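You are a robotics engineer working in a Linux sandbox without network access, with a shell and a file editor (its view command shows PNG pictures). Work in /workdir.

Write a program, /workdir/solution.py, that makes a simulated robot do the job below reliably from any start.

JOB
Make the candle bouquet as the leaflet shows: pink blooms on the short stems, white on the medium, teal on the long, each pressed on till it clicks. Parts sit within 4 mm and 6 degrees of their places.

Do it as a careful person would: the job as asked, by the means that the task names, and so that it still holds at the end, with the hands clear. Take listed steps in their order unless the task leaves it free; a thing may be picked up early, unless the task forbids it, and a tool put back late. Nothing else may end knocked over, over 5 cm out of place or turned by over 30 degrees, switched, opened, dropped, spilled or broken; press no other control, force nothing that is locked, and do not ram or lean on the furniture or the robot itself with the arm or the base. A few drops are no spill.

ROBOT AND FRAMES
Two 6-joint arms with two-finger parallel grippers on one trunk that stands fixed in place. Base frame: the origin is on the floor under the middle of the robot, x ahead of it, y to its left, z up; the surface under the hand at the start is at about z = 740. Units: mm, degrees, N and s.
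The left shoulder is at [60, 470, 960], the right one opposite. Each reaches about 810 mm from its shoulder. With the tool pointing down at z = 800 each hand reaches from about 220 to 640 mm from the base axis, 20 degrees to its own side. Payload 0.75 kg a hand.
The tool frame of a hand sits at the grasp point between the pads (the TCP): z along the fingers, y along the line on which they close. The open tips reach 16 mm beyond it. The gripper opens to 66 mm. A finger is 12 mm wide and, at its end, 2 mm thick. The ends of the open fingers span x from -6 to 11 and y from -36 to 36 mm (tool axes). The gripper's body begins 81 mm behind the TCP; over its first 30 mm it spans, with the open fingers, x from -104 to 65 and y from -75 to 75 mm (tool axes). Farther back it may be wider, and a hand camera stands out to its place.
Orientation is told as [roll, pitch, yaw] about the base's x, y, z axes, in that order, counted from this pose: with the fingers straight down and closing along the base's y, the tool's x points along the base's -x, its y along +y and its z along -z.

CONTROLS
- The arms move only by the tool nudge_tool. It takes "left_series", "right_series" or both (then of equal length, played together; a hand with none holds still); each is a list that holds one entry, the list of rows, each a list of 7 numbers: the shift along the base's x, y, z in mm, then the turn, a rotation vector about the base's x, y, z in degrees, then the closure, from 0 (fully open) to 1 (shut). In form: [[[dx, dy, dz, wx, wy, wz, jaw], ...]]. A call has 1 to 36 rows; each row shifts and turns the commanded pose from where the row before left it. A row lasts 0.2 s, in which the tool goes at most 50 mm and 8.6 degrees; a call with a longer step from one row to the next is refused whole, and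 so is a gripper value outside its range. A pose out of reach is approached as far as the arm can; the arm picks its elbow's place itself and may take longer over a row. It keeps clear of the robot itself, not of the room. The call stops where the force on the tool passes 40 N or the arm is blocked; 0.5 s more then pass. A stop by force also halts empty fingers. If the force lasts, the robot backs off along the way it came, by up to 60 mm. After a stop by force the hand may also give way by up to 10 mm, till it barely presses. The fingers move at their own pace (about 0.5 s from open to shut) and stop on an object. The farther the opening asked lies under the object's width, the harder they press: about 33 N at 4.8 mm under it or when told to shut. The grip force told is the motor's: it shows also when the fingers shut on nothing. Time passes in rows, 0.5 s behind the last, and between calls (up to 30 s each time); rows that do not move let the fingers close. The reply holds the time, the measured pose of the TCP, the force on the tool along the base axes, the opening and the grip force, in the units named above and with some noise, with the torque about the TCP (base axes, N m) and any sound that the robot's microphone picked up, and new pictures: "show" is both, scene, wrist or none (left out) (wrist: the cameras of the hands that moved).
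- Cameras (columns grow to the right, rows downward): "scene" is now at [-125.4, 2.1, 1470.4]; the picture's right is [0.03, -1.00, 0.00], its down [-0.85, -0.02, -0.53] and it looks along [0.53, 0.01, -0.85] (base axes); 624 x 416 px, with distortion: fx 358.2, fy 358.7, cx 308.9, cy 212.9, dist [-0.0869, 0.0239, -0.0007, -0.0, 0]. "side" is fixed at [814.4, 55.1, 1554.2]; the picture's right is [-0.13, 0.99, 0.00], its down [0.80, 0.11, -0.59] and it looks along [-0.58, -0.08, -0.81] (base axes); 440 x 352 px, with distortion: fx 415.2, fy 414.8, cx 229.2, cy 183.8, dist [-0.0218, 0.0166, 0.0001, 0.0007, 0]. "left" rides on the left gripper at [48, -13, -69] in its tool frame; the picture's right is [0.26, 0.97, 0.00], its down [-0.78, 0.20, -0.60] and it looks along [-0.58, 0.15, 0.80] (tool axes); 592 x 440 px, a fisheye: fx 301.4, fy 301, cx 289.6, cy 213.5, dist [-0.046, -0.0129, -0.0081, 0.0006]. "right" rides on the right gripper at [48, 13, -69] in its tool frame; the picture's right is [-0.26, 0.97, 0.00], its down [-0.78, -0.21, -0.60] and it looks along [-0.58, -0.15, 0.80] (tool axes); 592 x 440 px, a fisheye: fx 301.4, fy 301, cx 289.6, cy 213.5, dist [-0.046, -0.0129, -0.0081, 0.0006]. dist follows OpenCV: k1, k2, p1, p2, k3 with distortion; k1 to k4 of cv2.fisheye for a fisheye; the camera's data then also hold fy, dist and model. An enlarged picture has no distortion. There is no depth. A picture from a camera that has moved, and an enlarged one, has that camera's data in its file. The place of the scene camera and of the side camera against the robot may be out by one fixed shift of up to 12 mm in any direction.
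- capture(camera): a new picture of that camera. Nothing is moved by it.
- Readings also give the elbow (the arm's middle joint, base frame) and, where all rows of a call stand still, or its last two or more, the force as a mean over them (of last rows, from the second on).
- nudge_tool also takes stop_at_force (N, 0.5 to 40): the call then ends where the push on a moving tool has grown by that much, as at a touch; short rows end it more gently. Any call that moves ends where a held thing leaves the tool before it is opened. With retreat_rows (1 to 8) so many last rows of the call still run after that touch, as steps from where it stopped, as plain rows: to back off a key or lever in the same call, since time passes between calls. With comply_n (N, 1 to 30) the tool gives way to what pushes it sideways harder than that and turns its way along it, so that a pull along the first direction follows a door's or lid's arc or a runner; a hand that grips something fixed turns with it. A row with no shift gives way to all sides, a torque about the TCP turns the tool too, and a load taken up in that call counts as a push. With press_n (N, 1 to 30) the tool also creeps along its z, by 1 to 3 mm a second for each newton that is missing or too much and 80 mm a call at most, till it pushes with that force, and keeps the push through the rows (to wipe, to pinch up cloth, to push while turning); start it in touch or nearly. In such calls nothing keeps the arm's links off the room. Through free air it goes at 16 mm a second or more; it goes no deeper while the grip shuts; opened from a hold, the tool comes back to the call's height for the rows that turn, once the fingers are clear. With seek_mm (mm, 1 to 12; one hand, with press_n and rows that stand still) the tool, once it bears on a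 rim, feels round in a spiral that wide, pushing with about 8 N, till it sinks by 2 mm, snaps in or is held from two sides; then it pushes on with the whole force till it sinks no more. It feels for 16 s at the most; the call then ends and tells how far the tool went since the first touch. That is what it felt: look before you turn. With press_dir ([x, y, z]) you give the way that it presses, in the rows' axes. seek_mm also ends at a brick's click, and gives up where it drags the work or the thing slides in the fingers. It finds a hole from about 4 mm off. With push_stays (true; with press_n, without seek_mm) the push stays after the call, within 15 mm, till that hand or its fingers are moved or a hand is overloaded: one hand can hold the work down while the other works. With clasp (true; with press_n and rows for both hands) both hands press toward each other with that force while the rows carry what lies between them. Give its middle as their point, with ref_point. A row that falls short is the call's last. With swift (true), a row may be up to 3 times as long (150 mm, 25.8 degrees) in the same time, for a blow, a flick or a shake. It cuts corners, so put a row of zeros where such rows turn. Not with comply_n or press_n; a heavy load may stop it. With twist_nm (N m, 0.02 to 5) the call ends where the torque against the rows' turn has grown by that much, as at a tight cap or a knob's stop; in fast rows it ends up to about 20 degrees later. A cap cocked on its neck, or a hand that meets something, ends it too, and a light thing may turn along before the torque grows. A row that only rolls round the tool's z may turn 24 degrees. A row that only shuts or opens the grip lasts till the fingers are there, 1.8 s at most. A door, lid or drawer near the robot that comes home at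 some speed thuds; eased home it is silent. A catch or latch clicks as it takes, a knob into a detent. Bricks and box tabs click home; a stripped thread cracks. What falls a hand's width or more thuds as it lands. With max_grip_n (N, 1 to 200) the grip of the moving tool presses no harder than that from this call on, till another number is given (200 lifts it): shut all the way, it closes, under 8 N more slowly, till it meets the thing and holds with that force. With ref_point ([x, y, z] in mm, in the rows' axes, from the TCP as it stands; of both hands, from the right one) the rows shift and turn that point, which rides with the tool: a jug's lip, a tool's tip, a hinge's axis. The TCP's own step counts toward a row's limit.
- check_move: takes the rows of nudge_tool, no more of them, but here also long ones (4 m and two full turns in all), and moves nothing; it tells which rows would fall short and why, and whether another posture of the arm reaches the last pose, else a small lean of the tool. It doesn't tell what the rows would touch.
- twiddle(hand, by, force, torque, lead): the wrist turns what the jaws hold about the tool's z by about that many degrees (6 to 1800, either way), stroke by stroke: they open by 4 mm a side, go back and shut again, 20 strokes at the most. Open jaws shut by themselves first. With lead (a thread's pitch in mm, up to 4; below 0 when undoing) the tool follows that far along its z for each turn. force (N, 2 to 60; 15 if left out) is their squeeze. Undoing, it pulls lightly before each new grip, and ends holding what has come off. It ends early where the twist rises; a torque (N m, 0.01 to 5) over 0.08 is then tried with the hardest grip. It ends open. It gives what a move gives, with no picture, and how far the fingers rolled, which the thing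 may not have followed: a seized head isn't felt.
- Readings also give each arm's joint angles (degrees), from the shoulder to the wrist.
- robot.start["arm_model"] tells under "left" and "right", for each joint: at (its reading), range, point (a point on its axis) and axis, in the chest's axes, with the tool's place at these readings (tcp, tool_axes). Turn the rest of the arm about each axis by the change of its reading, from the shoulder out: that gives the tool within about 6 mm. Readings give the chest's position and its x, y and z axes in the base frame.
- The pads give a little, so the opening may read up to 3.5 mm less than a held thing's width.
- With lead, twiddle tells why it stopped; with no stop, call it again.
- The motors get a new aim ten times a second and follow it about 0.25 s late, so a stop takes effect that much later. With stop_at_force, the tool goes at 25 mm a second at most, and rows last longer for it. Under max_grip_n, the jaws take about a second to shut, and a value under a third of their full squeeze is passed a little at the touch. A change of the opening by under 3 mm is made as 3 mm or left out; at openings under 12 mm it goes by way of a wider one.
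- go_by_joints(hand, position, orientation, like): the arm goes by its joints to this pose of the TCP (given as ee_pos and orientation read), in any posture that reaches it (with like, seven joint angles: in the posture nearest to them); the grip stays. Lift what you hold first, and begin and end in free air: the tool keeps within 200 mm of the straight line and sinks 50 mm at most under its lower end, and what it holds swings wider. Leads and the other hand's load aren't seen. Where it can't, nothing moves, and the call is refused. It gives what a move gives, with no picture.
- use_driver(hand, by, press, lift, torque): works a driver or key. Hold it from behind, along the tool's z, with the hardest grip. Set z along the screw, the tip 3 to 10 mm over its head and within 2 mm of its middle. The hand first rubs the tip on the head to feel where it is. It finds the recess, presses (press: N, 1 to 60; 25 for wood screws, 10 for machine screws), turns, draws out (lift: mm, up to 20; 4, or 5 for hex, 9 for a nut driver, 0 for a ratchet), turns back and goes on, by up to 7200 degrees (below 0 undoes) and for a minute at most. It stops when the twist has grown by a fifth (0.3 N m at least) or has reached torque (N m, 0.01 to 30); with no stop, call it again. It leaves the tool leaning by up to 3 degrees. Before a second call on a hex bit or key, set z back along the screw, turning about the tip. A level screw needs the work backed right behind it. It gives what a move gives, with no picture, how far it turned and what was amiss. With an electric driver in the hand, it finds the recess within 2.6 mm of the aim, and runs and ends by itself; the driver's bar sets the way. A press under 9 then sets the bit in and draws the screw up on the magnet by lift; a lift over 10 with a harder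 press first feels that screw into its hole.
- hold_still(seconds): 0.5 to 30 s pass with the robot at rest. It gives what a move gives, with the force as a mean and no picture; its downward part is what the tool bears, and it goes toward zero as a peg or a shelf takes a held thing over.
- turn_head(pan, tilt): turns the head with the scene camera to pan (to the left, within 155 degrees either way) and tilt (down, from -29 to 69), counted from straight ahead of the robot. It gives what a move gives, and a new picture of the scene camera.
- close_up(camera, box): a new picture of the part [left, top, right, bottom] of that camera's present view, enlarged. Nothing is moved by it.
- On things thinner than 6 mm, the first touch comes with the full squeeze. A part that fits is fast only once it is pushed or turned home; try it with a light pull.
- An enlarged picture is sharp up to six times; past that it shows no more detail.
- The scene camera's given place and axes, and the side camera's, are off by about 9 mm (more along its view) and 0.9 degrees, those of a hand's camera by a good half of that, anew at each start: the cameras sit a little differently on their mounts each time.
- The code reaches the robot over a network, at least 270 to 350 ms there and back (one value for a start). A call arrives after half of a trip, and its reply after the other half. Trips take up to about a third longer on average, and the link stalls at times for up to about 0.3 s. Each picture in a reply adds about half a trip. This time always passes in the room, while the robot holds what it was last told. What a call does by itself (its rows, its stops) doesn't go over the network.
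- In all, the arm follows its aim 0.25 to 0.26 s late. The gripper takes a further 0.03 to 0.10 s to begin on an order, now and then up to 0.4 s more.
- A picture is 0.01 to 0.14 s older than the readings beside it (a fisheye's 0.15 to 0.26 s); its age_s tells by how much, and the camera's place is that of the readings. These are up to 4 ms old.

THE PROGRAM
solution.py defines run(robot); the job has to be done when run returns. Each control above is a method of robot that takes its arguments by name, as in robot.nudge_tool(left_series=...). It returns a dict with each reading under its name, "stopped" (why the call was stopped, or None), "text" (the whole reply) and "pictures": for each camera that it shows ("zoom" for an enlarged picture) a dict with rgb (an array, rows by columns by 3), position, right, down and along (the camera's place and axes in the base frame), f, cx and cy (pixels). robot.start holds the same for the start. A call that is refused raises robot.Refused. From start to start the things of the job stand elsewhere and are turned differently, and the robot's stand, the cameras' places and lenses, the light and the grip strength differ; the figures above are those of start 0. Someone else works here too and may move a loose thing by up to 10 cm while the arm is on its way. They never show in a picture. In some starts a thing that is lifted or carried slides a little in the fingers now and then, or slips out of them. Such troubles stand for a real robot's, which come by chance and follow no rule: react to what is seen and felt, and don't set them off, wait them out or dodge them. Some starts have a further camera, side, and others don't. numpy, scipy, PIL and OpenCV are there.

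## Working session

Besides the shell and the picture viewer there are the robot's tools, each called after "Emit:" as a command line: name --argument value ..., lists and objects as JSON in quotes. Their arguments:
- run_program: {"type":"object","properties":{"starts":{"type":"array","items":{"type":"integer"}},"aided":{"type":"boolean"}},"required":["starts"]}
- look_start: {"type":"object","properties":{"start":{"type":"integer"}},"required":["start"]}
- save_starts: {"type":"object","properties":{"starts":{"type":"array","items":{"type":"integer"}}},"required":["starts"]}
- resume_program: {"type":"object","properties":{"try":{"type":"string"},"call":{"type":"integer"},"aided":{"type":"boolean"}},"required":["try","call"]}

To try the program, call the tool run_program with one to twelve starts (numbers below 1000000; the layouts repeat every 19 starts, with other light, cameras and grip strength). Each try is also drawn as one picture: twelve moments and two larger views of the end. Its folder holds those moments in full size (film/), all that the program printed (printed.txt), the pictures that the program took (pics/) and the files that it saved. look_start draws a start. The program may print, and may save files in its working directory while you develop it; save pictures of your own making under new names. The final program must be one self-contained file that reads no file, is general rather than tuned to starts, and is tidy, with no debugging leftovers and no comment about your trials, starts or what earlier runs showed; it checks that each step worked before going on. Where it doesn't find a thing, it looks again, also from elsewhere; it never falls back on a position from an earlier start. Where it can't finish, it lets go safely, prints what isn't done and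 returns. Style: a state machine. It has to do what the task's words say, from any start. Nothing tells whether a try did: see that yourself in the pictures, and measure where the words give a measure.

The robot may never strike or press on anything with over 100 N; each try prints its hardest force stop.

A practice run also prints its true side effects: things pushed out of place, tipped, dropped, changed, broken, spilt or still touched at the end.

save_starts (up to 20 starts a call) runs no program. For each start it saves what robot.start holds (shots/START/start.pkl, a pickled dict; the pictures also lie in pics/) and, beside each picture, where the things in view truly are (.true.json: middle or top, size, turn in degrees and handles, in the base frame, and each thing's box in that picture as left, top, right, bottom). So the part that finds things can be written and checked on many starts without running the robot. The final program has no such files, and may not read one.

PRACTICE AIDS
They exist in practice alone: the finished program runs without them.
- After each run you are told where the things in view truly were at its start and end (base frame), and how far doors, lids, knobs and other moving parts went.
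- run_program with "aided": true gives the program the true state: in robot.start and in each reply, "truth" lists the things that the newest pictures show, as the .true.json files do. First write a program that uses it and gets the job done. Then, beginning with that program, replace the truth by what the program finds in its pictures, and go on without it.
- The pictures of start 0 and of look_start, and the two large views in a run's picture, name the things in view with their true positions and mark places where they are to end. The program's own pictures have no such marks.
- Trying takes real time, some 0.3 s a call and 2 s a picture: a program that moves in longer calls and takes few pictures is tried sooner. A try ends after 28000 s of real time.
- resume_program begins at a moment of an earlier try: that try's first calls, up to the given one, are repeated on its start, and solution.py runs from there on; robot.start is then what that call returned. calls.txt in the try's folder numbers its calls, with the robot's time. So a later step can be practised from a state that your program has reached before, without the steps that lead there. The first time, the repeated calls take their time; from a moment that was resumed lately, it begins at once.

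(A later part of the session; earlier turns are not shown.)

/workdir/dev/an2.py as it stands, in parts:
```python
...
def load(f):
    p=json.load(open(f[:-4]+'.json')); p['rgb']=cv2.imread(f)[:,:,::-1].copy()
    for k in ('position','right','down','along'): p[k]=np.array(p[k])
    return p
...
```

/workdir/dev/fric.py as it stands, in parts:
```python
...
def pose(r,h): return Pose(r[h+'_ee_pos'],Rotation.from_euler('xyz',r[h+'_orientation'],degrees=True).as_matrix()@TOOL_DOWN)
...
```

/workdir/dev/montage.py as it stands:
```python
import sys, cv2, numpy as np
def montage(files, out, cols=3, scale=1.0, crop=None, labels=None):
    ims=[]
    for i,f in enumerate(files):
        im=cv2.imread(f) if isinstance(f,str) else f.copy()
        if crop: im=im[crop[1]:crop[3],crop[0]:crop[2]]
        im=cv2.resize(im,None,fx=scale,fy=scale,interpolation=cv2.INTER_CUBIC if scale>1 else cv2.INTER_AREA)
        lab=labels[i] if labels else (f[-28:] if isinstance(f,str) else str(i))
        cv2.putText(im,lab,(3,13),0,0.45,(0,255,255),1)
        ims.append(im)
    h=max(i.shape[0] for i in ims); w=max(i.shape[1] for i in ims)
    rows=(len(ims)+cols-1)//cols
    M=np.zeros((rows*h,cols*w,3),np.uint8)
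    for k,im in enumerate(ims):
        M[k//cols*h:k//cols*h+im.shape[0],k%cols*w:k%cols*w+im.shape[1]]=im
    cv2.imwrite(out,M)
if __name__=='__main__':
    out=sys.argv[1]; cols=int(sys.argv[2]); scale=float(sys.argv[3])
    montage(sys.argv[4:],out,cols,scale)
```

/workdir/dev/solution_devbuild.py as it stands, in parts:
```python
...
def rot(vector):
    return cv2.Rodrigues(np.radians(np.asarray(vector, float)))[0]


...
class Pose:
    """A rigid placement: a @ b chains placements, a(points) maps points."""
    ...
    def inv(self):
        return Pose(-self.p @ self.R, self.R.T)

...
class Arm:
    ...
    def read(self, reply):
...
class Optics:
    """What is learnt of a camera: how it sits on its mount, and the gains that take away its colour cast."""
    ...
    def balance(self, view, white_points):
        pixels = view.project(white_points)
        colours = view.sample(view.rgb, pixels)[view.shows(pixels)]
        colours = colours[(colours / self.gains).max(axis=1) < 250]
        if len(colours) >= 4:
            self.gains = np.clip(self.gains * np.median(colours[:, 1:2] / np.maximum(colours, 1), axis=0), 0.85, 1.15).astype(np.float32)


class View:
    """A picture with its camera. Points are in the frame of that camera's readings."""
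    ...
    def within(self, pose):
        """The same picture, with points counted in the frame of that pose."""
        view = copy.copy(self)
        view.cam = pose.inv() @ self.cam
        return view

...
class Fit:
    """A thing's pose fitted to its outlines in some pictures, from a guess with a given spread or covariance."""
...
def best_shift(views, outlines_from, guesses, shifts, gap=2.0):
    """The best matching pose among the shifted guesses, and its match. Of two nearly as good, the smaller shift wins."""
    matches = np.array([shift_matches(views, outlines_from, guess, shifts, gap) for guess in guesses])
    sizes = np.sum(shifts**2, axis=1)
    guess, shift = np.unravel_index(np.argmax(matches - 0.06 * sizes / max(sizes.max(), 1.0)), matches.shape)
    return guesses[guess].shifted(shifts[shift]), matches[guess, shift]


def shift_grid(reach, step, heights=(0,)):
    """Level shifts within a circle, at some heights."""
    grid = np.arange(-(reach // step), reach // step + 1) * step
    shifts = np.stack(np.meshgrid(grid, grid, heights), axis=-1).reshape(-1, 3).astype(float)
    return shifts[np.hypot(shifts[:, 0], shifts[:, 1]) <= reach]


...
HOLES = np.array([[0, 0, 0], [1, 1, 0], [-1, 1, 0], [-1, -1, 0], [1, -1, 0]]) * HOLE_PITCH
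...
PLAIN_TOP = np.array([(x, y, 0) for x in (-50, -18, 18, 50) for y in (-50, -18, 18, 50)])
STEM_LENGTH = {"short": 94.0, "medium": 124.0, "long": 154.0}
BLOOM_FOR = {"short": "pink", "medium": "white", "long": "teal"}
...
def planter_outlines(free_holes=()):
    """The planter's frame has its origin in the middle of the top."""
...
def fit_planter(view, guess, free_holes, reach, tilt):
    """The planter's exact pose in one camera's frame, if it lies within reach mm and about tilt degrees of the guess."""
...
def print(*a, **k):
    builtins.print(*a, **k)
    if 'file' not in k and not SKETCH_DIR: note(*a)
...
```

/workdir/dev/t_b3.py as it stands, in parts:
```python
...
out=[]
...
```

```bash
cd /workdir && cat > dev/ends.py <<'E'
import numpy as np,sys
def check(s,p,pinks,whites,teal):
    a=np.radians(p[2]); R=np.array([[np.cos(a),-np.sin(a)],[np.sin(a),np.cos(a)]]); H=np.array(p[:2])+np.array([[36,36],[-36,36],[-36,-36],[36,-36]])@R.T
    o=lambda q:(int(np.linalg.norm(H-q,axis=1).argmin()),round(float(np.linalg.norm(H-q,axis=1).min()),1))
    print(s,'pink',[o(q) for q in pinks],'white',[o(q) for q in whites],'teal',round(float(np.hypot(teal[0]-p[0],teal[1]-p[1])),1))
for l in sys.stdin:
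    v=[float(x) for x in l.split()]
    if v: check(int(v[0]),v[1:4],[v[4:6],v[6:8]],[v[8:10],v[10:12]],v[12:14])
E
python3 dev/ends.py <<'E'
86 421 66 -9 461 96 379 35 390 105 449 26 423 63
87 393 165 -88 429 201 358 125 427 132 358 198 390 163
88 403 30 -88 366 -8 435 68 362 64 440 -1 404 33
89 495 -102 27 444 -87 541 -118 509 -56 476 -148 492 -103
90 312 -85 -46 260 -83 361 -86 310 -32 309 -137 309 -84
91 548 -66 -24 594 -46 498 -84 563 -115 527 -18 545 -68
92 289 -103 77 332 -78 247 -129 317 -143 260 -62 286 -101
93 420 -9 6 451 29 386 -48 458 -43 382 22 420 -8
94 449 42 159 469 -6 428 91 494 61 401 24 450 41
95 455 44 79 495 73 412 18 483 0 428 84 453 42
96 433 -36 -71 385 -14 477 -58 411 -85 453 10 430 -36
97 443 -61 86 402 -94 482 -29 409 -20 475 -101 443 -64
E
python3 dev/montage.py /tmp/m.png 4 0.6 $(for s in 86 87 88 89 90 91 92 93 94 95 96 97; do ls runs/042_start$s/pics/*zoom.png | tail -1; done)
```

```text
86 pink [(0, 1.2), (2, 1.3)] white [(1, 2.4), (3, 2.3)] teal 3.6
87 pink [(1, 1.8), (3, 2.8)] white [(0, 3.7), (2, 2.8)] teal 3.6
88 pink [(3, 2.4), (1, 2.8)] white [(2, 3.8), (0, 3.7)] teal 3.2
89 pink [(1, 2.7), (3, 2.4)] white [(0, 3.0), (2, 4.1)] teal 3.2
90 pink [(2, 1.6), (0, 1.9)] white [(1, 3.6), (3, 2.4)] teal 3.2
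91 pink [(0, 2.3), (2, 2.5)] white [(3, 3.6), (1, 2.8)] teal 3.6
92 pink [(3, 2.0), (1, 1.5)] white [(2, 3.3), (0, 3.0)] teal 3.6
93 pink [(0, 1.9), (2, 2.0)] white [(3, 2.5), (1, 1.9)] teal 1.0
94 pink [(1, 1.6), (3, 2.5)] white [(2, 2.3), (0, 3.1)] teal 1.4
95 pink [(3, 2.3), (1, 2.6)] white [(2, 1.9), (0, 2.7)] teal 2.8
96 pink [(2, 2.3), (0, 1.8)] white [(3, 3.3), (1, 2.3)] teal 3.0
97 pink [(1, 2.6), (3, 1.5)] white [(0, 2.6), (2, 2.1)] teal 3.0
```

View /tmp/m.png

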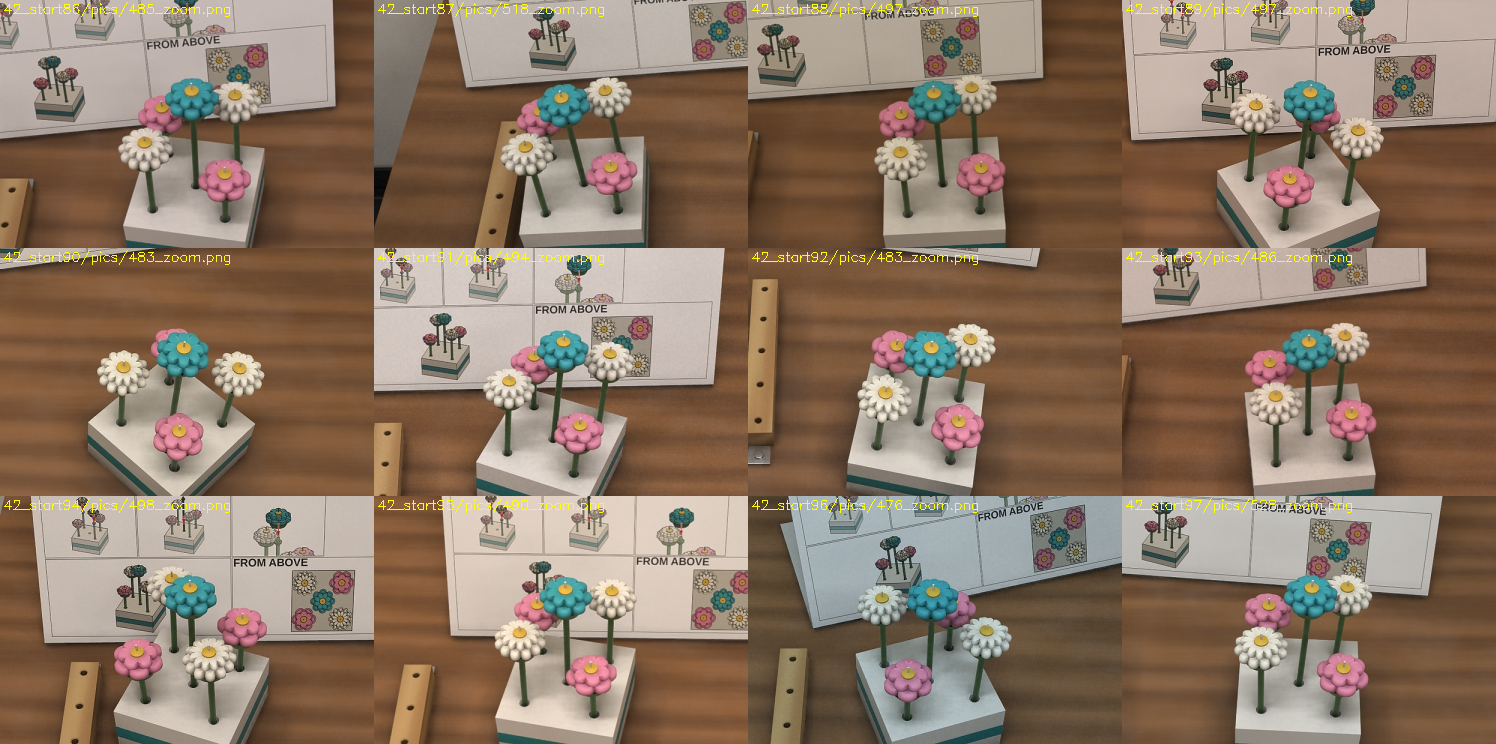

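View /workdir/runs/042_start97/film.png

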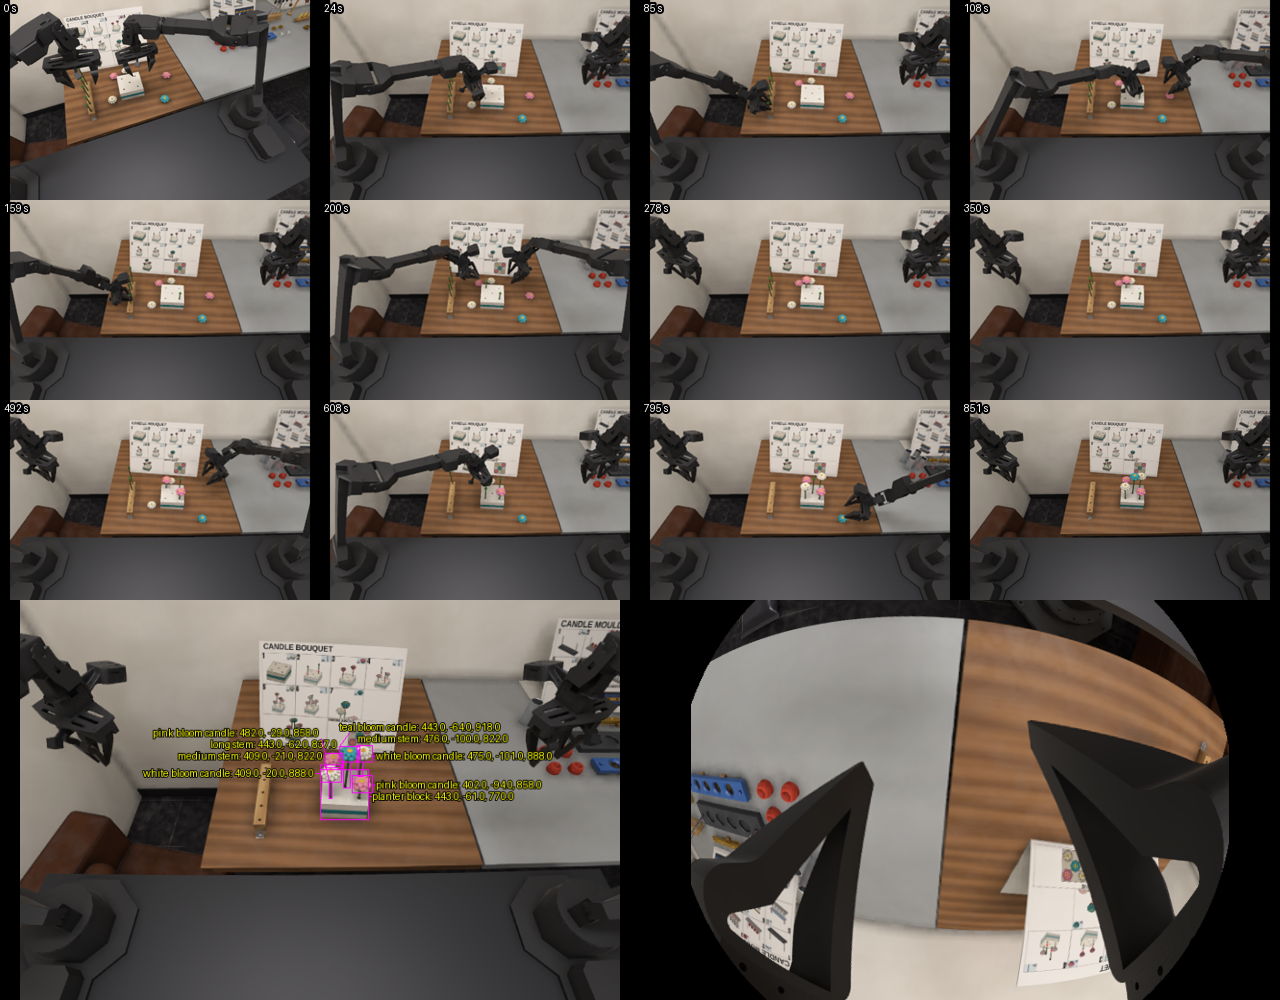

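```bash
cd /workdir && cat > dev/t_end.py <<'E'
"""t_end.py RUN start x y yaw ...: bloom offsets from the head's last pictures"""
exec(open('/workdir/dev/an2.py').read())
note=lambda *a:None
sketch=lambda *a:None
for l in sys.stdin:
    v=l.split()
    if not v: continue
    d=f'/workdir/runs/{sys.argv[1]}_start{v[0]}'; zs=sorted(glob.glob(d+'/pics/*_zoom.png'))
    P=Pose([float(v[1]),float(v[2]),800],rot([0,0,float(v[3])])); op=Optics()
    seen=fit_planter(View(load(zs[-4]),op),P,[],34,1.5)
    if seen is None: print(v[0],'no planter'); continue
    op.balance(View(load(zs[-4]),op),seen(PLAIN_TOP))
    f=Fit([View(load(zs[-4]),op)],planter_outlines(),seen,[12,12,12,1.5,1.5,4],[2,1.2,1,0.8])
    w=View(load(zs[-1]),op).within(f.pose@P.inv()); out=[]
    for k,h in enumerate(P(HOLES)):
        best=None
        for kind in (['long'] if k==0 else ['short','medium']):
            g=Pose([*h[:2],760+STEM_LENGTH[kind]-9]); g,m=best_shift([w],disc_outlines,[g],shift_grid(6,0.5),gap=0.8)
            fit=Fit([w],disc_outlines,g,[3,3,0.01,0.01,0.01,0.01],[1.5,1,0.6,0.4,0.4])
            if best is None or fit.share>best[0]: best=(fit.share,kind,np.linalg.norm((fit.pose.p-h)[:2]))
        L=STEM_LENGTH[best[1]]
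        out.append(f"{k}:{BLOOM_FOR[best[1]]} {0.5+(best[2]-0.5)*(L+4-38)/(L+16.3-38):.1f}" if best[0]>0.6 else f"{k}:hidden")
    print(v[0],out,'tilt sd %.2f'%np.sqrt(f.covariance[3,3]))
E
python3 dev/t_end.py 042 <<'E'
86 421 66 -9
87 393 165 -88
88 403 30 -88
89 495 -102 27
90 312 -85 -46
91 548 -66 -24
92 289 -103 77
93 420 -9 6
94 449 42 159
95 455 44 79
96 433 -36 -71
97 443 -61 86
E
for s in 86 87 88 89 90 91 92 93 94 95 96 97; do echo -n "$s: $(grep -ciE 'snap|click' runs/042_start$s/calls.txt) "; done; echo; grep -vE "s (nudge_tool|close_up|capture|turn_head)$" runs/042_start97/calls.txt | head
```

```text
86 ['0:teal 2.7', '1:pink 2.3', '2:white 2.5', '3:pink 1.9', '4:white 3.0'] tilt sd 0.40
87 ['0:teal 3.1', '1:white 3.3', '2:hidden', '3:white 3.0', '4:pink 2.0'] tilt sd 0.38
88 ['0:teal 2.9', '1:white 3.0', '2:pink 2.5', '3:white 3.2', '4:pink 2.0'] tilt sd 0.24
89 ['0:teal 2.5', '1:white 3.0', '2:pink 2.2', '3:white 3.2', '4:hidden'] tilt sd 0.12
90 ['0:teal 2.8', '1:hidden', '2:white 3.0', '3:pink 2.4', '4:white 2.7'] tilt sd 0.16
91 ['0:teal 3.3', '1:pink 2.3', '2:white 2.5', '3:pink 1.9', '4:white 2.9'] tilt sd 0.16
92 ['0:teal 2.8', '1:white 3.2', '2:pink 1.9', '3:white 2.9', '4:pink 2.1'] tilt sd 0.26
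93 ['0:teal 0.6', '1:pink 2.2', '2:white 2.2', '3:pink 2.1', '4:white 2.9'] tilt sd 0.27
94 ['0:teal 1.7', '1:white 2.8', '2:pink 2.0', '3:white 2.5', '4:pink 2.3'] tilt sd 0.16
95 ['0:teal 2.8', '1:white 2.7', '2:pink 2.4', '3:white 2.1', '4:pink 2.5'] tilt sd 0.32
96 ['0:teal 2.7', '1:hidden', '2:white 2.8', '3:pink 2.4', '4:white 3.1'] tilt sd 0.16
97 ['0:teal 3.2', '1:white 2.5', '2:pink 2.5', '3:white 2.6', '4:pink 2.2'] tilt sd 0.23
86: 0 87: 0 88: 0 89: 0 90: 0 91: 0 92: 0 93: 0 94: 0 95: 0 96: 0 97: 0 
```

Emit:
run_program --starts '[98,99,100,101,102,103,104,105,106,107,108,109]'

```text
start 98: the program ran to its end; ended at 787 s after 431 calls; force stops 0; side effects: none; picture: runs/043_start98/film.png
truly, at the start (base frame, mm): planter block middle [452.0, 28.0, 770.0], turned -105.0 degrees; short stem middle [310.0, 160.0, 792.0], turned -90.0 degrees; short stem middle [355.0, 160.0, 792.0], turned -90.0 degrees; medium stem middle [399.0, 160.0, 807.0], turned -90.0 degrees; medium stem middle [446.0, 161.0, 807.0], turned -90.0 degrees; long stem middle [492.0, 159.0, 822.0], turned -90.0 degrees; pink bloom candle middle [468.0, -281.0, 753.0], turned 62.0 degrees; pink bloom candle middle [376.0, -94.0, 753.0], turned -115.0 degrees; white bloom candle middle [370.0, -170.0, 753.0], turned 168.0 degrees; white bloom candle middle [263.0, -257.0, 753.0], turned 96.0 degrees; teal bloom candle middle [281.0, -114.0, 753.0], turned -128.0 degrees
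truly, at the end (base frame, mm): planter block middle [451.0, 29.0, 770.0], turned -105.0 degrees; short stem middle [425.0, 72.0, 807.0], turned -82.0 degrees; short stem middle [476.0, -15.0, 807.0], turned -95.0 degrees; medium stem middle [495.0, 53.0, 822.0], turned -95.0 degrees; medium stem middle [407.0, 3.0, 822.0], turned -119.0 degrees; long stem middle [451.0, 27.0, 837.0], turned -131.0 degrees; pink bloom candle middle [425.0, 71.0, 858.0], turned 128.0 degrees; pink bloom candle middle [475.0, -14.0, 858.0], turned -147.0 degrees; white bloom candle middle [494.0, 52.0, 888.0], turned 150.0 degrees; white bloom candle middle [409.0, 1.0, 888.0], turned 53.0 degrees; teal bloom candle middle [450.0, 25.0, 918.0], turned -88.0 degrees
The bouquet is finished.

start 99: the program ran to its end; ended at 758 s after 434 calls; force stops 0; side effects: none; picture: runs/043_start99/film.png
truly, at the start (base frame, mm): planter block middle [401.0, 23.0, 770.0], turned -176.0 degrees; short stem middle [410.0, 110.0, 792.0], turned -90.0 degrees; short stem middle [455.0, 110.0, 792.0], turned -90.0 degrees; medium stem middle [499.0, 110.0, 807.0], turned -90.0 degrees; medium stem middle [546.0, 111.0, 807.0], turned -90.0 degrees; long stem middle [592.0, 109.0, 822.0], turned -90.0 degrees; pink bloom candle middle [340.0, -376.0, 753.0], turned 100.0 degrees; pink bloom candle middle [538.0, -159.0, 753.0], turned -121.0 degrees; white bloom candle middle [459.0, -225.0, 753.0], turned -50.0 degrees; white bloom candle middle [574.0, 25.0, 753.0], turned -61.0 degrees; teal bloom candle middle [348.0, -238.0, 753.0], turned -147.0 degrees
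truly, at the end (base frame, mm): planter block middle [401.0, 23.0, 770.0], turned -175.0 degrees; short stem middle [363.0, 56.0, 807.0], turned -104.0 degrees; short stem middle [439.0, -10.0, 807.0], turned -110.0 degrees; medium stem middle [434.0, 63.0, 822.0], turned -93.0 degrees; medium stem middle [367.0, -16.0, 822.0], turned -122.0 degrees; long stem middle [401.0, 22.0, 837.0], turned -99.0 degrees; pink bloom candle middle [438.0, -11.0, 858.0], turned 169.0 degrees; pink bloom candle middle [364.0, 56.0, 858.0], turned -63.0 degrees; white bloom candle middle [366.0, -18.0, 888.0], turned -73.0 degrees; white bloom candle middle [434.0, 65.0, 888.0], turned -94.0 degrees; teal bloom candle middle [401.0, 20.0, 918.0], turned -100.0 degrees
The bouquet is finished.

start 100: the program ran to its end; ended at 786 s after 417 calls; force stops 0; side effects: none; picture: runs/043_start100/film.png
truly, at the start (base frame, mm): planter block middle [383.0, -50.0, 770.0], turned 127.0 degrees; short stem middle [260.0, 110.0, 792.0], turned -90.0 degrees; short stem middle [305.0, 110.0, 792.0], turned -90.0 degrees; medium stem middle [349.0, 110.0, 807.0], turned -90.0 degrees; medium stem middle [396.0, 111.0, 807.0], turned -90.0 degrees; long stem middle [442.0, 109.0, 822.0], turned -90.0 degrees; pink bloom candle middle [319.0, -175.0, 753.0], turned 176.0 degrees; pink bloom candle middle [409.0, -209.0, 753.0], turned -133.0 degrees; white bloom candle middle [311.0, -376.0, 753.0], turned -37.0 degrees; white bloom candle middle [329.0, -296.0, 753.0], turned 25.0 degrees; teal bloom candle middle [233.0, -346.0, 753.0], turned 71.0 degrees; bouquet leaflet middle [616.0, -95.0, 873.0], turned -96.0 degrees
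truly, at the end (base frame, mm): planter block middle [383.0, -50.0, 770.0], turned 127.0 degrees; short stem middle [433.0, -57.0, 807.0], turned -173.0 degrees; short stem middle [332.0, -42.0, 807.0], turned -56.0 degrees; medium stem middle [376.0, -101.0, 822.0], turned -88.0 degrees; medium stem middle [388.0, 0.0, 822.0], turned -93.0 degrees; long stem middle [383.0, -50.0, 837.0], turned -119.0 degrees; pink bloom candle middle [331.0, -41.0, 858.0], turned 125.0 degrees; pink bloom candle middle [433.0, -59.0, 858.0], turned -117.0 degrees; white bloom candle middle [375.0, -103.0, 888.0], turned -49.0 degrees; white bloom candle middle [387.0, 0.0, 888.0], turned 13.0 degrees; teal bloom candle middle [383.0, -50.0, 918.0], turned -2.0 degrees
The bouquet is finished.

start 101: the program ran to its end; ended at 825 s after 467 calls; force stops 0; side effects: none; picture: runs/043_start101/film.png
truly, at the start (base frame, mm): planter block middle [360.0, -80.0, 770.0], turned -90.0 degrees; short stem middle [260.0, 110.0, 792.0], turned -90.0 degrees; short stem middle [305.0, 110.0, 792.0], turned -90.0 degrees; medium stem middle [349.0, 110.0, 807.0], turned -90.0 degrees; medium stem middle [396.0, 111.0, 807.0], turned -90.0 degrees; long stem middle [442.0, 109.0, 822.0], turned -90.0 degrees; pink bloom candle middle [269.0, -193.0, 753.0], turned 39.0 degrees; pink bloom candle middle [310.0, -293.0, 753.0], turned 16.0 degrees; white bloom candle middle [480.0, -72.0, 753.0], turned 104.0 degrees; white bloom candle middle [405.0, -374.0, 753.0], turned -26.0 degrees; teal bloom candle middle [388.0, 29.0, 753.0], turned -80.0 degrees; bouquet leaflet middle [665.0, -59.0, 873.0], turned -90.0 degrees
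truly, at the end (base frame, mm): planter block middle [360.0, -80.0, 770.0], turned -90.0 degrees; short stem middle [396.0, -44.0, 807.0], turned 179.0 degrees; short stem middle [324.0, -117.0, 807.0], turned -51.0 degrees; medium stem middle [397.0, -115.0, 822.0], turned -80.0 degrees; medium stem middle [324.0, -43.0, 822.0], turned -99.0 degrees; long stem middle [359.0, -78.0, 837.0], turned -83.0 degrees; pink bloom candle middle [397.0, -45.0, 858.0], turned -33.0 degrees; pink bloom candle middle [324.0, -118.0, 858.0], turned -29.0 degrees; white bloom candle middle [398.0, -114.0, 888.0], turned 22.0 degrees; white bloom candle middle [325.0, -42.0, 888.0], turned 25.0 degrees; teal bloom candle middle [359.0, -76.0, 918.0], turned -68.0 degrees
The bouquet is finished.

start 102: the program ran to its end; ended at 785 s after 423 calls; force stops 0; side effects: none; picture: runs/043_start102/film.png
truly, at the start (base frame, mm): planter block middle [455.0, 58.0, 770.0], turned 6.0 degrees; short stem middle [360.0, 210.0, 792.0], turned -90.0 degrees; short stem middle [405.0, 210.0, 792.0], turned -90.0 degrees; medium stem middle [449.0, 210.0, 807.0], turned -90.0 degrees; medium stem middle [496.0, 211.0, 807.0], turned -90.0 degrees; long stem middle [542.0, 209.0, 822.0], turned -90.0 degrees; pink bloom candle middle [293.0, -184.0, 753.0], turned -55.0 degrees; pink bloom candle middle [508.0, -75.0, 753.0], turned 13.0 degrees; white bloom candle middle [434.0, -159.0, 753.0], turned 110.0 degrees; white bloom candle middle [355.0, -269.0, 753.0], turned 65.0 degrees; teal bloom candle middle [483.0, -267.0, 753.0], turned -134.0 degrees
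truly, at the end (base frame, mm): planter block middle [455.0, 59.0, 770.0], turned 6.0 degrees; short stem middle [422.0, 19.0, 807.0], turned -96.0 degrees; short stem middle [486.0, 98.0, 807.0], turned -2.0 degrees; medium stem middle [415.0, 90.0, 822.0], turned -98.0 degrees; medium stem middle [495.0, 26.0, 822.0], turned -95.0 degrees; long stem middle [455.0, 59.0, 837.0], turned -81.0 degrees; pink bloom candle middle [485.0, 98.0, 858.0], turned -42.0 degrees; pink bloom candle middle [420.0, 19.0, 858.0], turned 50.0 degrees; white bloom candle middle [497.0, 25.0, 888.0], turned 155.0 degrees; white bloom candle middle [413.0, 89.0, 888.0], turned 121.0 degrees; teal bloom candle middle [455.0, 59.0, 918.0], turned -71.0 degrees
The bouquet is finished.

start 103: the program ran to its end; ended at 778 s after 420 calls; force stops 0; side effects: none; picture: runs/043_start103/film.png
truly, at the start (base frame, mm): planter block middle [422.0, 13.0, 770.0], turned 94.0 degrees; short stem middle [310.0, 260.0, 792.0], turned -90.0 degrees; short stem middle [355.0, 260.0, 792.0], turned -90.0 degrees; medium stem middle [399.0, 260.0, 807.0], turned -90.0 degrees; medium stem middle [446.0, 261.0, 807.0], turned -90.0 degrees; long stem middle [492.0, 259.0, 822.0], turned -90.0 degrees; pink bloom candle middle [313.0, 182.0, 753.0], turned -96.0 degrees; pink bloom candle middle [327.0, -132.0, 753.0], turned -139.0 degrees; white bloom candle middle [448.0, 149.0, 753.0], turned 145.0 degrees; white bloom candle middle [410.0, -223.0, 753.0], turned 92.0 degrees; teal bloom candle middle [288.0, 31.0, 753.0], turned 47.0 degrees; bouquet leaflet middle [700.0, 92.0, 873.0], turned -73.0 degrees
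truly, at the end (base frame, mm): planter block middle [421.0, 13.0, 770.0], turned 94.0 degrees; short stem middle [388.0, -25.0, 807.0], turned -101.0 degrees; short stem middle [455.0, 51.0, 807.0], turned -127.0 degrees; medium stem middle [382.0, 47.0, 822.0], turned -111.0 degrees; medium stem middle [460.0, -21.0, 822.0], turned -98.0 degrees; long stem middle [420.0, 12.0, 837.0], turned -80.0 degrees; pink bloom candle middle [457.0, 50.0, 858.0], turned -163.0 degrees; pink bloom candle middle [388.0, -25.0, 858.0], turned -144.0 degrees; white bloom candle middle [381.0, 49.0, 888.0], turned 82.0 degrees; white bloom candle middle [460.0, -23.0, 888.0], turned 120.0 degrees; teal bloom candle middle [419.0, 11.0, 918.0], turned 34.0 degrees; silicone plug middle [500.0, -613.0, 753.0], turned -90.0 degrees
The bouquet is finished.

start 104: the program ran to its end; ended at 763 s after 413 calls; force stops 0; side effects: none; picture: runs/043_start104/film.png
truly, at the start (base frame, mm): planter block middle [403.0, -5.0, 770.0], turned -7.0 degrees; short stem middle [360.0, 160.0, 792.0], turned -90.0 degrees; short stem middle [405.0, 160.0, 792.0], turned -90.0 degrees; medium stem middle [449.0, 160.0, 807.0], turned -90.0 degrees; medium stem middle [496.0, 161.0, 807.0], turned -90.0 degrees; long stem middle [542.0, 159.0, 822.0], turned -90.0 degrees; pink bloom candle middle [325.0, -294.0, 753.0], turned -165.0 degrees; pink bloom candle middle [423.0, -210.0, 753.0], turned -55.0 degrees; white bloom candle middle [558.0, -89.0, 753.0], turned 80.0 degrees; white bloom candle middle [568.0, -181.0, 753.0], turned 89.0 degrees; teal bloom candle middle [435.0, -303.0, 753.0], turned 113.0 degrees
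truly, at the end (base frame, mm): planter block middle [403.0, -4.0, 770.0], turned -6.0 degrees; short stem middle [363.0, -37.0, 807.0], turned -99.0 degrees; short stem middle [442.0, 27.0, 807.0], turned -90.0 degrees; medium stem middle [370.0, 34.0, 822.0], turned -102.0 degrees; medium stem middle [434.0, -43.0, 822.0], turned -110.0 degrees; long stem middle [402.0, -5.0, 837.0], turned -123.0 degrees; pink bloom candle middle [441.0, 26.0, 858.0], turned 179.0 degrees; pink bloom candle middle [362.0, -38.0, 858.0], turned -28.0 degrees; white bloom candle middle [369.0, 33.0, 888.0], turned 79.0 degrees; white bloom candle middle [433.0, -42.0, 888.0], turned 139.0 degrees; teal bloom candle middle [400.0, -7.0, 918.0], turned 164.0 degrees
The bouquet is finished.

start 105: the program ran to its end; ended at 774 s after 423 calls; force stops 0; side effects: none; picture: runs/043_start105/film.png
truly, at the start (base frame, mm): planter block middle [421.0, 66.0, 770.0], turned -9.0 degrees; short stem middle [260.0, 260.0, 792.0], turned -90.0 degrees; short stem middle [305.0, 260.0, 792.0], turned -90.0 degrees; medium stem middle [349.0, 260.0, 807.0], turned -90.0 degrees; medium stem middle [395.0, 261.0, 807.0], turned -90.0 degrees; long stem middle [442.0, 259.0, 822.0], turned -90.0 degrees; pink bloom candle middle [218.0, 154.0, 753.0], turned -109.0 degrees; pink bloom candle middle [264.0, 1.0, 753.0], turned 20.0 degrees; white bloom candle middle [373.0, -198.0, 753.0], turned 41.0 degrees; white bloom candle middle [263.0, -131.0, 753.0], turned -23.0 degrees; teal bloom candle middle [411.0, -80.0, 753.0], turned -136.0 degrees; bouquet leaflet middle [651.0, 136.0, 873.0], turned -82.0 degrees
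truly, at the end (base frame, mm): planter block middle [421.0, 66.0, 770.0], turned -9.0 degrees; short stem middle [462.0, 97.0, 807.0], turned -83.0 degrees; short stem middle [380.0, 36.0, 807.0], turned -102.0 degrees; medium stem middle [391.0, 107.0, 822.0], turned -102.0 degrees; medium stem middle [451.0, 26.0, 822.0], turned -93.0 degrees; long stem middle [421.0, 66.0, 837.0], turned -85.0 degrees; pink bloom candle middle [461.0, 98.0, 858.0], turned -20.0 degrees; pink bloom candle middle [378.0, 37.0, 858.0], turned -23.0 degrees; white bloom candle middle [389.0, 105.0, 888.0], turned 91.0 degrees; white bloom candle middle [450.0, 28.0, 888.0], turned 30.0 degrees; teal bloom candle middle [421.0, 66.0, 918.0], turned -87.0 degrees; silicone plug middle [450.0, -613.0, 753.0], turned -90.0 degrees; silicone plug middle [522.0, -613.0, 753.0], turned -90.0 degrees
The bouquet is finished.

start 106: the program ran to its end; ended at 848 s after 481 calls; force stops 0; side effects: none; picture: runs/043_start106/film.png
truly, at the start (base frame, mm): planter block middle [393.0, 165.0, 770.0], turned -88.0 degrees; short stem middle [310.0, 260.0, 792.0], turned -90.0 degrees; short stem middle [355.0, 260.0, 792.0], turned -90.0 degrees; medium stem middle [399.0, 260.0, 807.0], turned -90.0 degrees; medium stem middle [446.0, 261.0, 807.0], turned -90.0 degrees; long stem middle [492.0, 259.0, 822.0], turned -90.0 degrees; pink bloom candle middle [272.0, 119.0, 753.0], turned 57.0 degrees; pink bloom candle middle [465.0, -46.0, 753.0], turned -68.0 degrees; white bloom candle middle [296.0, 4.0, 753.0], turned 78.0 degrees; white bloom candle middle [351.0, -90.0, 753.0], turned -46.0 degrees; teal bloom candle middle [500.0, -220.0, 753.0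], turned -62.0 degrees; bouquet leaflet middle [698.0, 136.0, 873.0], turned -85.0 degrees
truly, at the end (base frame, mm): planter block middle [392.0, 165.0, 770.0], turned -88.0 degrees; short stem middle [358.0, 127.0, 807.0], turned -95.0 degrees; short stem middle [427.0, 203.0, 807.0], turned 4.0 degrees; medium stem middle [354.0, 200.0, 822.0], turned -100.0 degrees; medium stem middle [429.0, 131.0, 822.0], turned -98.0 degrees; long stem middle [391.0, 166.0, 837.0], turned -92.0 degrees; pink bloom candle middle [358.0, 126.0, 858.0], turned 31.0 degrees; pink bloom candle middle [428.0, 203.0, 858.0], turned -71.0 degrees; white bloom candle middle [427.0, 131.0, 888.0], turned 134.0 degrees; white bloom candle middle [352.0, 200.0, 888.0], turned -31.0 degrees; teal bloom candle middle [389.0, 166.0, 918.0], turned -5.0 degrees; silicone plug middle [500.0, -613.0, 753.0], turned -90.0 degrees
Trouble: the left hand's camera doesn't show its fingers and the planter clearly
Trouble: the left hand's camera doesn't show its fingers and the planter clearly
The bouquet is finished.

start 107: the program ran to its end; ended at 807 s after 447 calls; force stops 0; side effects: none; picture: runs/043_start107/film.png
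truly, at the start (base frame, mm): planter block middle [403.0, 30.0, 770.0], turned -88.0 degrees; short stem middle [310.0, 260.0, 792.0], turned -90.0 degrees; short stem middle [355.0, 260.0, 792.0], turned -90.0 degrees; medium stem middle [399.0, 260.0, 807.0], turned -90.0 degrees; medium stem middle [446.0, 261.0, 807.0], turned -90.0 degrees; long stem middle [492.0, 259.0, 822.0], turned -90.0 degrees; pink bloom candle middle [284.0, -44.0, 753.0], turned -3.0 degrees; pink bloom candle middle [396.0, -155.0, 753.0], turned -100.0 degrees; white bloom candle middle [388.0, 163.0, 753.0], turned -133.0 degrees; white bloom candle middle [315.0, -117.0, 753.0], turned 177.0 degrees; teal bloom candle middle [513.0, -110.0, 753.0], turned 156.0 degrees; bouquet leaflet middle [685.0, 130.0, 873.0], turned -85.0 degrees
truly, at the end (base frame, mm): planter block middle [403.0, 30.0, 770.0], turned -88.0 degrees; short stem middle [368.0, -8.0, 807.0], turned -104.0 degrees; short stem middle [437.0, 67.0, 807.0], turned -122.0 degrees; medium stem middle [366.0, 64.0, 822.0], turned -111.0 degrees; medium stem middle [441.0, -3.0, 822.0], turned -99.0 degrees; long stem middle [402.0, 32.0, 837.0], turned -83.0 degrees; pink bloom candle middle [368.0, -9.0, 858.0], turned -68.0 degrees; pink bloom candle middle [436.0, 66.0, 858.0], turned -51.0 degrees; white bloom candle middle [367.0, 62.0, 888.0], turned 158.0 degrees; white bloom candle middle [442.0, -2.0, 888.0], turned 167.0 degrees; teal bloom candle middle [401.0, 34.0, 918.0], turned 139.0 degrees; silicone plug middle [500.0, -613.0, 753.0], turned -90.0 degrees
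The bouquet is finished.

start 108: the program ran to its end; ended at 788 s after 437 calls; force stops 0; side effects: none; picture: runs/043_start108/film.png
truly, at the start (base frame, mm): planter block middle [495.0, -103.0, 770.0], turned 26.0 degrees; short stem middle [360.0, 110.0, 792.0], turned -90.0 degrees; short stem middle [405.0, 110.0, 792.0], turned -90.0 degrees; medium stem middle [449.0, 110.0, 807.0], turned -90.0 degrees; medium stem middle [496.0, 111.0, 807.0], turned -90.0 degrees; long stem middle [542.0, 109.0, 822.0], turned -90.0 degrees; pink bloom candle middle [356.0, -279.0, 753.0], turned -89.0 degrees; pink bloom candle middle [551.0, -267.0, 753.0], turned -165.0 degrees; white bloom candle middle [475.0, -273.0, 753.0], turned 68.0 degrees; white bloom candle middle [322.0, -387.0, 753.0], turned 128.0 degrees; teal bloom candle middle [451.0, -371.0, 753.0], turned 109.0 degrees; bouquet leaflet middle [732.0, -126.0, 873.0], turned -85.0 degrees
truly, at the end (base frame, mm): planter block middle [495.0, -103.0, 770.0], turned 26.0 degrees; short stem middle [446.0, -86.0, 807.0], turned -72.0 degrees; short stem middle [542.0, -119.0, 807.0], turned -71.0 degrees; medium stem middle [478.0, -152.0, 822.0], turned -45.0 degrees; medium stem middle [510.0, -54.0, 822.0], turned -79.0 degrees; long stem middle [495.0, -101.0, 837.0], turned -56.0 degrees; pink bloom candle middle [444.0, -87.0, 858.0], turned -73.0 degrees; pink bloom candle middle [541.0, -119.0, 858.0], turned -116.0 degrees; white bloom candle middle [509.0, -52.0, 888.0], turned 130.0 degrees; white bloom candle middle [477.0, -153.0, 888.0], turned 176.0 degrees; teal bloom candle middle [494.0, -100.0, 918.0], turned 175.0 degrees
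The bouquet is finished.

start 109: the program ran to its end; ended at 814 s after 441 calls; force stops 0; side effects: none; picture: runs/043_start109/film.png
truly, at the start (base frame, mm): planter block middle [312.0, -85.0, 770.0], turned -46.0 degrees; short stem middle [310.0, 160.0, 792.0], turned -90.0 degrees; short stem middle [355.0, 160.0, 792.0], turned -90.0 degrees; medium stem middle [399.0, 160.0, 807.0], turned -90.0 degrees; medium stem middle [446.0, 161.0, 807.0], turned -90.0 degrees; long stem middle [492.0, 159.0, 822.0], turned -90.0 degrees; pink bloom candle middle [461.0, 62.0, 753.0], turned 13.0 degrees; pink bloom candle middle [446.0, -122.0, 753.0], turned 30.0 degrees; white bloom candle middle [618.0, -259.0, 753.0], turned -176.0 degrees; white bloom candle middle [296.0, -248.0, 753.0], turned -34.0 degrees; teal bloom candle middle [405.0, -219.0, 753.0], turned 54.0 degrees; bouquet leaflet middle [687.0, 17.0, 873.0], turned -80.0 degrees
truly, at the end (base frame, mm): planter block middle [312.0, -85.0, 770.0], turned -46.0 degrees; short stem middle [262.0, -84.0, 807.0], turned -50.0 degrees; short stem middle [363.0, -86.0, 807.0], turned -98.0 degrees; medium stem middle [311.0, -135.0, 822.0], turned -105.0 degrees; medium stem middle [314.0, -35.0, 822.0], turned -101.0 degrees; long stem middle [312.0, -86.0, 837.0], turned -125.0 degrees; pink bloom candle middle [263.0, -84.0, 858.0], turned -8.0 degrees; pink bloom candle middle [362.0, -88.0, 858.0], turned -22.0 degrees; white bloom candle middle [315.0, -36.0, 888.0], turned -113.0 degrees; white bloom candle middle [311.0, -133.0, 888.0], turned -35.0 degrees; teal bloom candle middle [312.0, -88.0, 918.0], turned 20.0 degrees
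The bouquet is finished.
```

```bash
cd /workdir && python3 dev/ends.py <<'E'
98 451 29 -105 425 71 475 -14 494 52 409 1 450 25
99 401 23 -175 438 -11 364 56 366 -18 434 65 401 20
100 383 -50 127 331 -41 433 -59 375 -103 387 0 383 -50
101 360 -80 -90 397 -45 324 -118 398 -114 325 -42 359 -76
102 455 59 6 485 98 420 19 497 25 413 89 455 59
103 421 13 94 457 50 388 -25 381 49 460 -23 419 11
104 403 -4 -6 441 26 362 -38 369 33 433 -42 400 -7
105 421 66 -9 461 98 378 37 389 105 450 28 421 66
106 392 165 -88 358 126 428 203 427 131 352 200 389 166
107 403 30 -88 368 -9 436 66 367 62 442 -2 401 34
108 495 -103 26 444 -87 541 -119 509 -52 477 -153 494 -100
109 312 -85 -46 263 -84 362 -88 315 -36 311 -133 312 -88
E
python3 dev/t_end.py 043 <<'E'
98 451 29 -105
99 401 23 -175
100 383 -50 127
101 360 -80 -90
102 455 59 6
103 421 13 94
104 403 -4 -6
105 421 66 -9
106 392 165 -88
107 403 30 -88
108 495 -103 26
109 312 -85 -46
E
python3 dev/montage.py /tmp/m.png 4 0.6 $(for s in 98 99 100 101 102 103 104 105 106 107 108 109; do ls runs/043_start$s/pics/*zoom.png | tail -1; done); head -45 runs/043_start106/calls.txt | grep -v nudge | tr '\n' ';'; ls runs/043_start106/pics | grep png | head -30 | tr '\n' ' '
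```

```text
98 pink [(2, 2.2), (0, 1.8)] white [(1, 2.7), (3, 3.3)] teal 4.1
99 pink [(1, 2.4), (3, 2.0)] white [(0, 3.0), (2, 3.0)] teal 3.0
100 pink [(0, 2.5), (2, 2.0)] white [(1, 2.7), (3, 3.1)] teal 0.0
101 pink [(1, 1.4), (3, 2.0)] white [(0, 2.8), (2, 2.2)] teal 4.1
102 pink [(0, 2.1), (2, 3.0)] white [(3, 3.1), (1, 3.2)] teal 0.0
103 pink [(3, 3.0), (1, 0.6)] white [(0, 3.0), (2, 2.7)] teal 2.8
104 pink [(0, 2.6), (2, 2.4)] white [(1, 3.2), (3, 2.6)] teal 4.2
105 pink [(0, 2.4), (2, 2.0)] white [(1, 3.0), (3, 3.3)] teal 0.0
106 pink [(3, 1.9), (1, 1.5)] white [(0, 2.3), (2, 2.8)] teal 3.2
107 pink [(3, 1.8), (1, 2.1)] white [(2, 3.0), (0, 3.2)] teal 4.5
108 pink [(1, 2.9), (3, 2.2)] white [(0, 3.9), (2, 2.3)] teal 3.2
109 pink [(2, 1.9), (0, 2.3)] white [(1, 2.8), (3, 2.9)] teal 3.0
98 ['0:teal 3.5', '1:pink 2.0', '2:white 2.0', '3:pink 2.3', '4:white 2.8'] tilt sd 0.20
99 ['0:teal 3.5', '1:white 2.8', '2:pink 2.3', '3:white 2.9', '4:pink 1.7'] tilt sd 0.23
100 ['0:teal 0.9', '1:pink 2.0', '2:white 2.9', '3:pink 4.0', '4:white 2.9'] tilt sd 0.15
101 ['0:teal 3.7', '1:white 3.0', '2:pink 2.0', '3:white 2.7', '4:pink 1.8'] tilt sd 0.29
102 ['0:teal 1.3', '1:pink 2.5', '2:white 2.7', '3:pink 2.3', '4:white 3.0'] tilt sd 0.23
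103 ['0:teal 3.3', '1:white 3.2', '2:pink 0.5', '3:white 2.9', '4:pink 2.0'] tilt sd 0.23
104 ['0:teal 3.2', '1:pink 2.3', '2:white 3.1', '3:pink 2.0', '4:white 2.9'] tilt sd 0.23
105 ['0:teal 0.7', '1:pink 2.6', '2:white 2.9', '3:pink 2.6', '4:white 3.3'] tilt sd 0.39
106 ['0:teal 2.8', '1:white 3.0', '2:hidden', '3:white 3.1', '4:pink 1.8'] tilt sd 0.37
107 ['0:teal 3.8', '1:white 2.8', '2:pink 2.1', '3:white 3.1', '4:pink 2.0'] tilt sd 0.25
108 ['0:teal 3.0', '1:white 2.6', '2:pink 2.2', '3:white 2.6', '4:hidden'] tilt sd 0.12
109 ['0:teal 3.7', '1:hidden', '2:white 3.1', '3:pink 2.2', '4:white 2.9'] tilt sd 0.16
3 8.9 s turn_head;4 9.4 s close_up;5 9.9 s close_up;6 10.7 s close_up;7 11.3 s close_up;8 11.8 s close_up;12 23.7 s capture;13 25.4 s close_up;17 34.4 s turn_head;18 34.8 s close_up;19 35.4 s close_up;20 35.9 s close_up;24 46.9 s capture;25 49.1 s close_up;29 57.2 s turn_head;30 57.7 s close_up;31 58.3 s close_up;32 58.8 s close_up;36 69.0 s capture;37 71.9 s close_up;42 87.2 s capture;43 89.0 s close_up;45 96.1 s close_up;000_left.png 000_right.png 000_scene.png 000_side.png 004_scene.png 005_zoom.png 006_zoom.png 007_zoom.png 008_zoom.png 009_zoom.png 015_left.png 016_zoom.png 021_scene.png 022_zoom.png 023_zoom.png 024_zoom.png 030_left.png 031_zoom.png 036_scene.png 037_zoom.png 038_zoom.png 039_zoom.png 044_left.png 046_zoom.png 054_right.png 055_zoom.png 058_zoom.png 059_zoom.png 060_zoom.png 063_left.png 
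```

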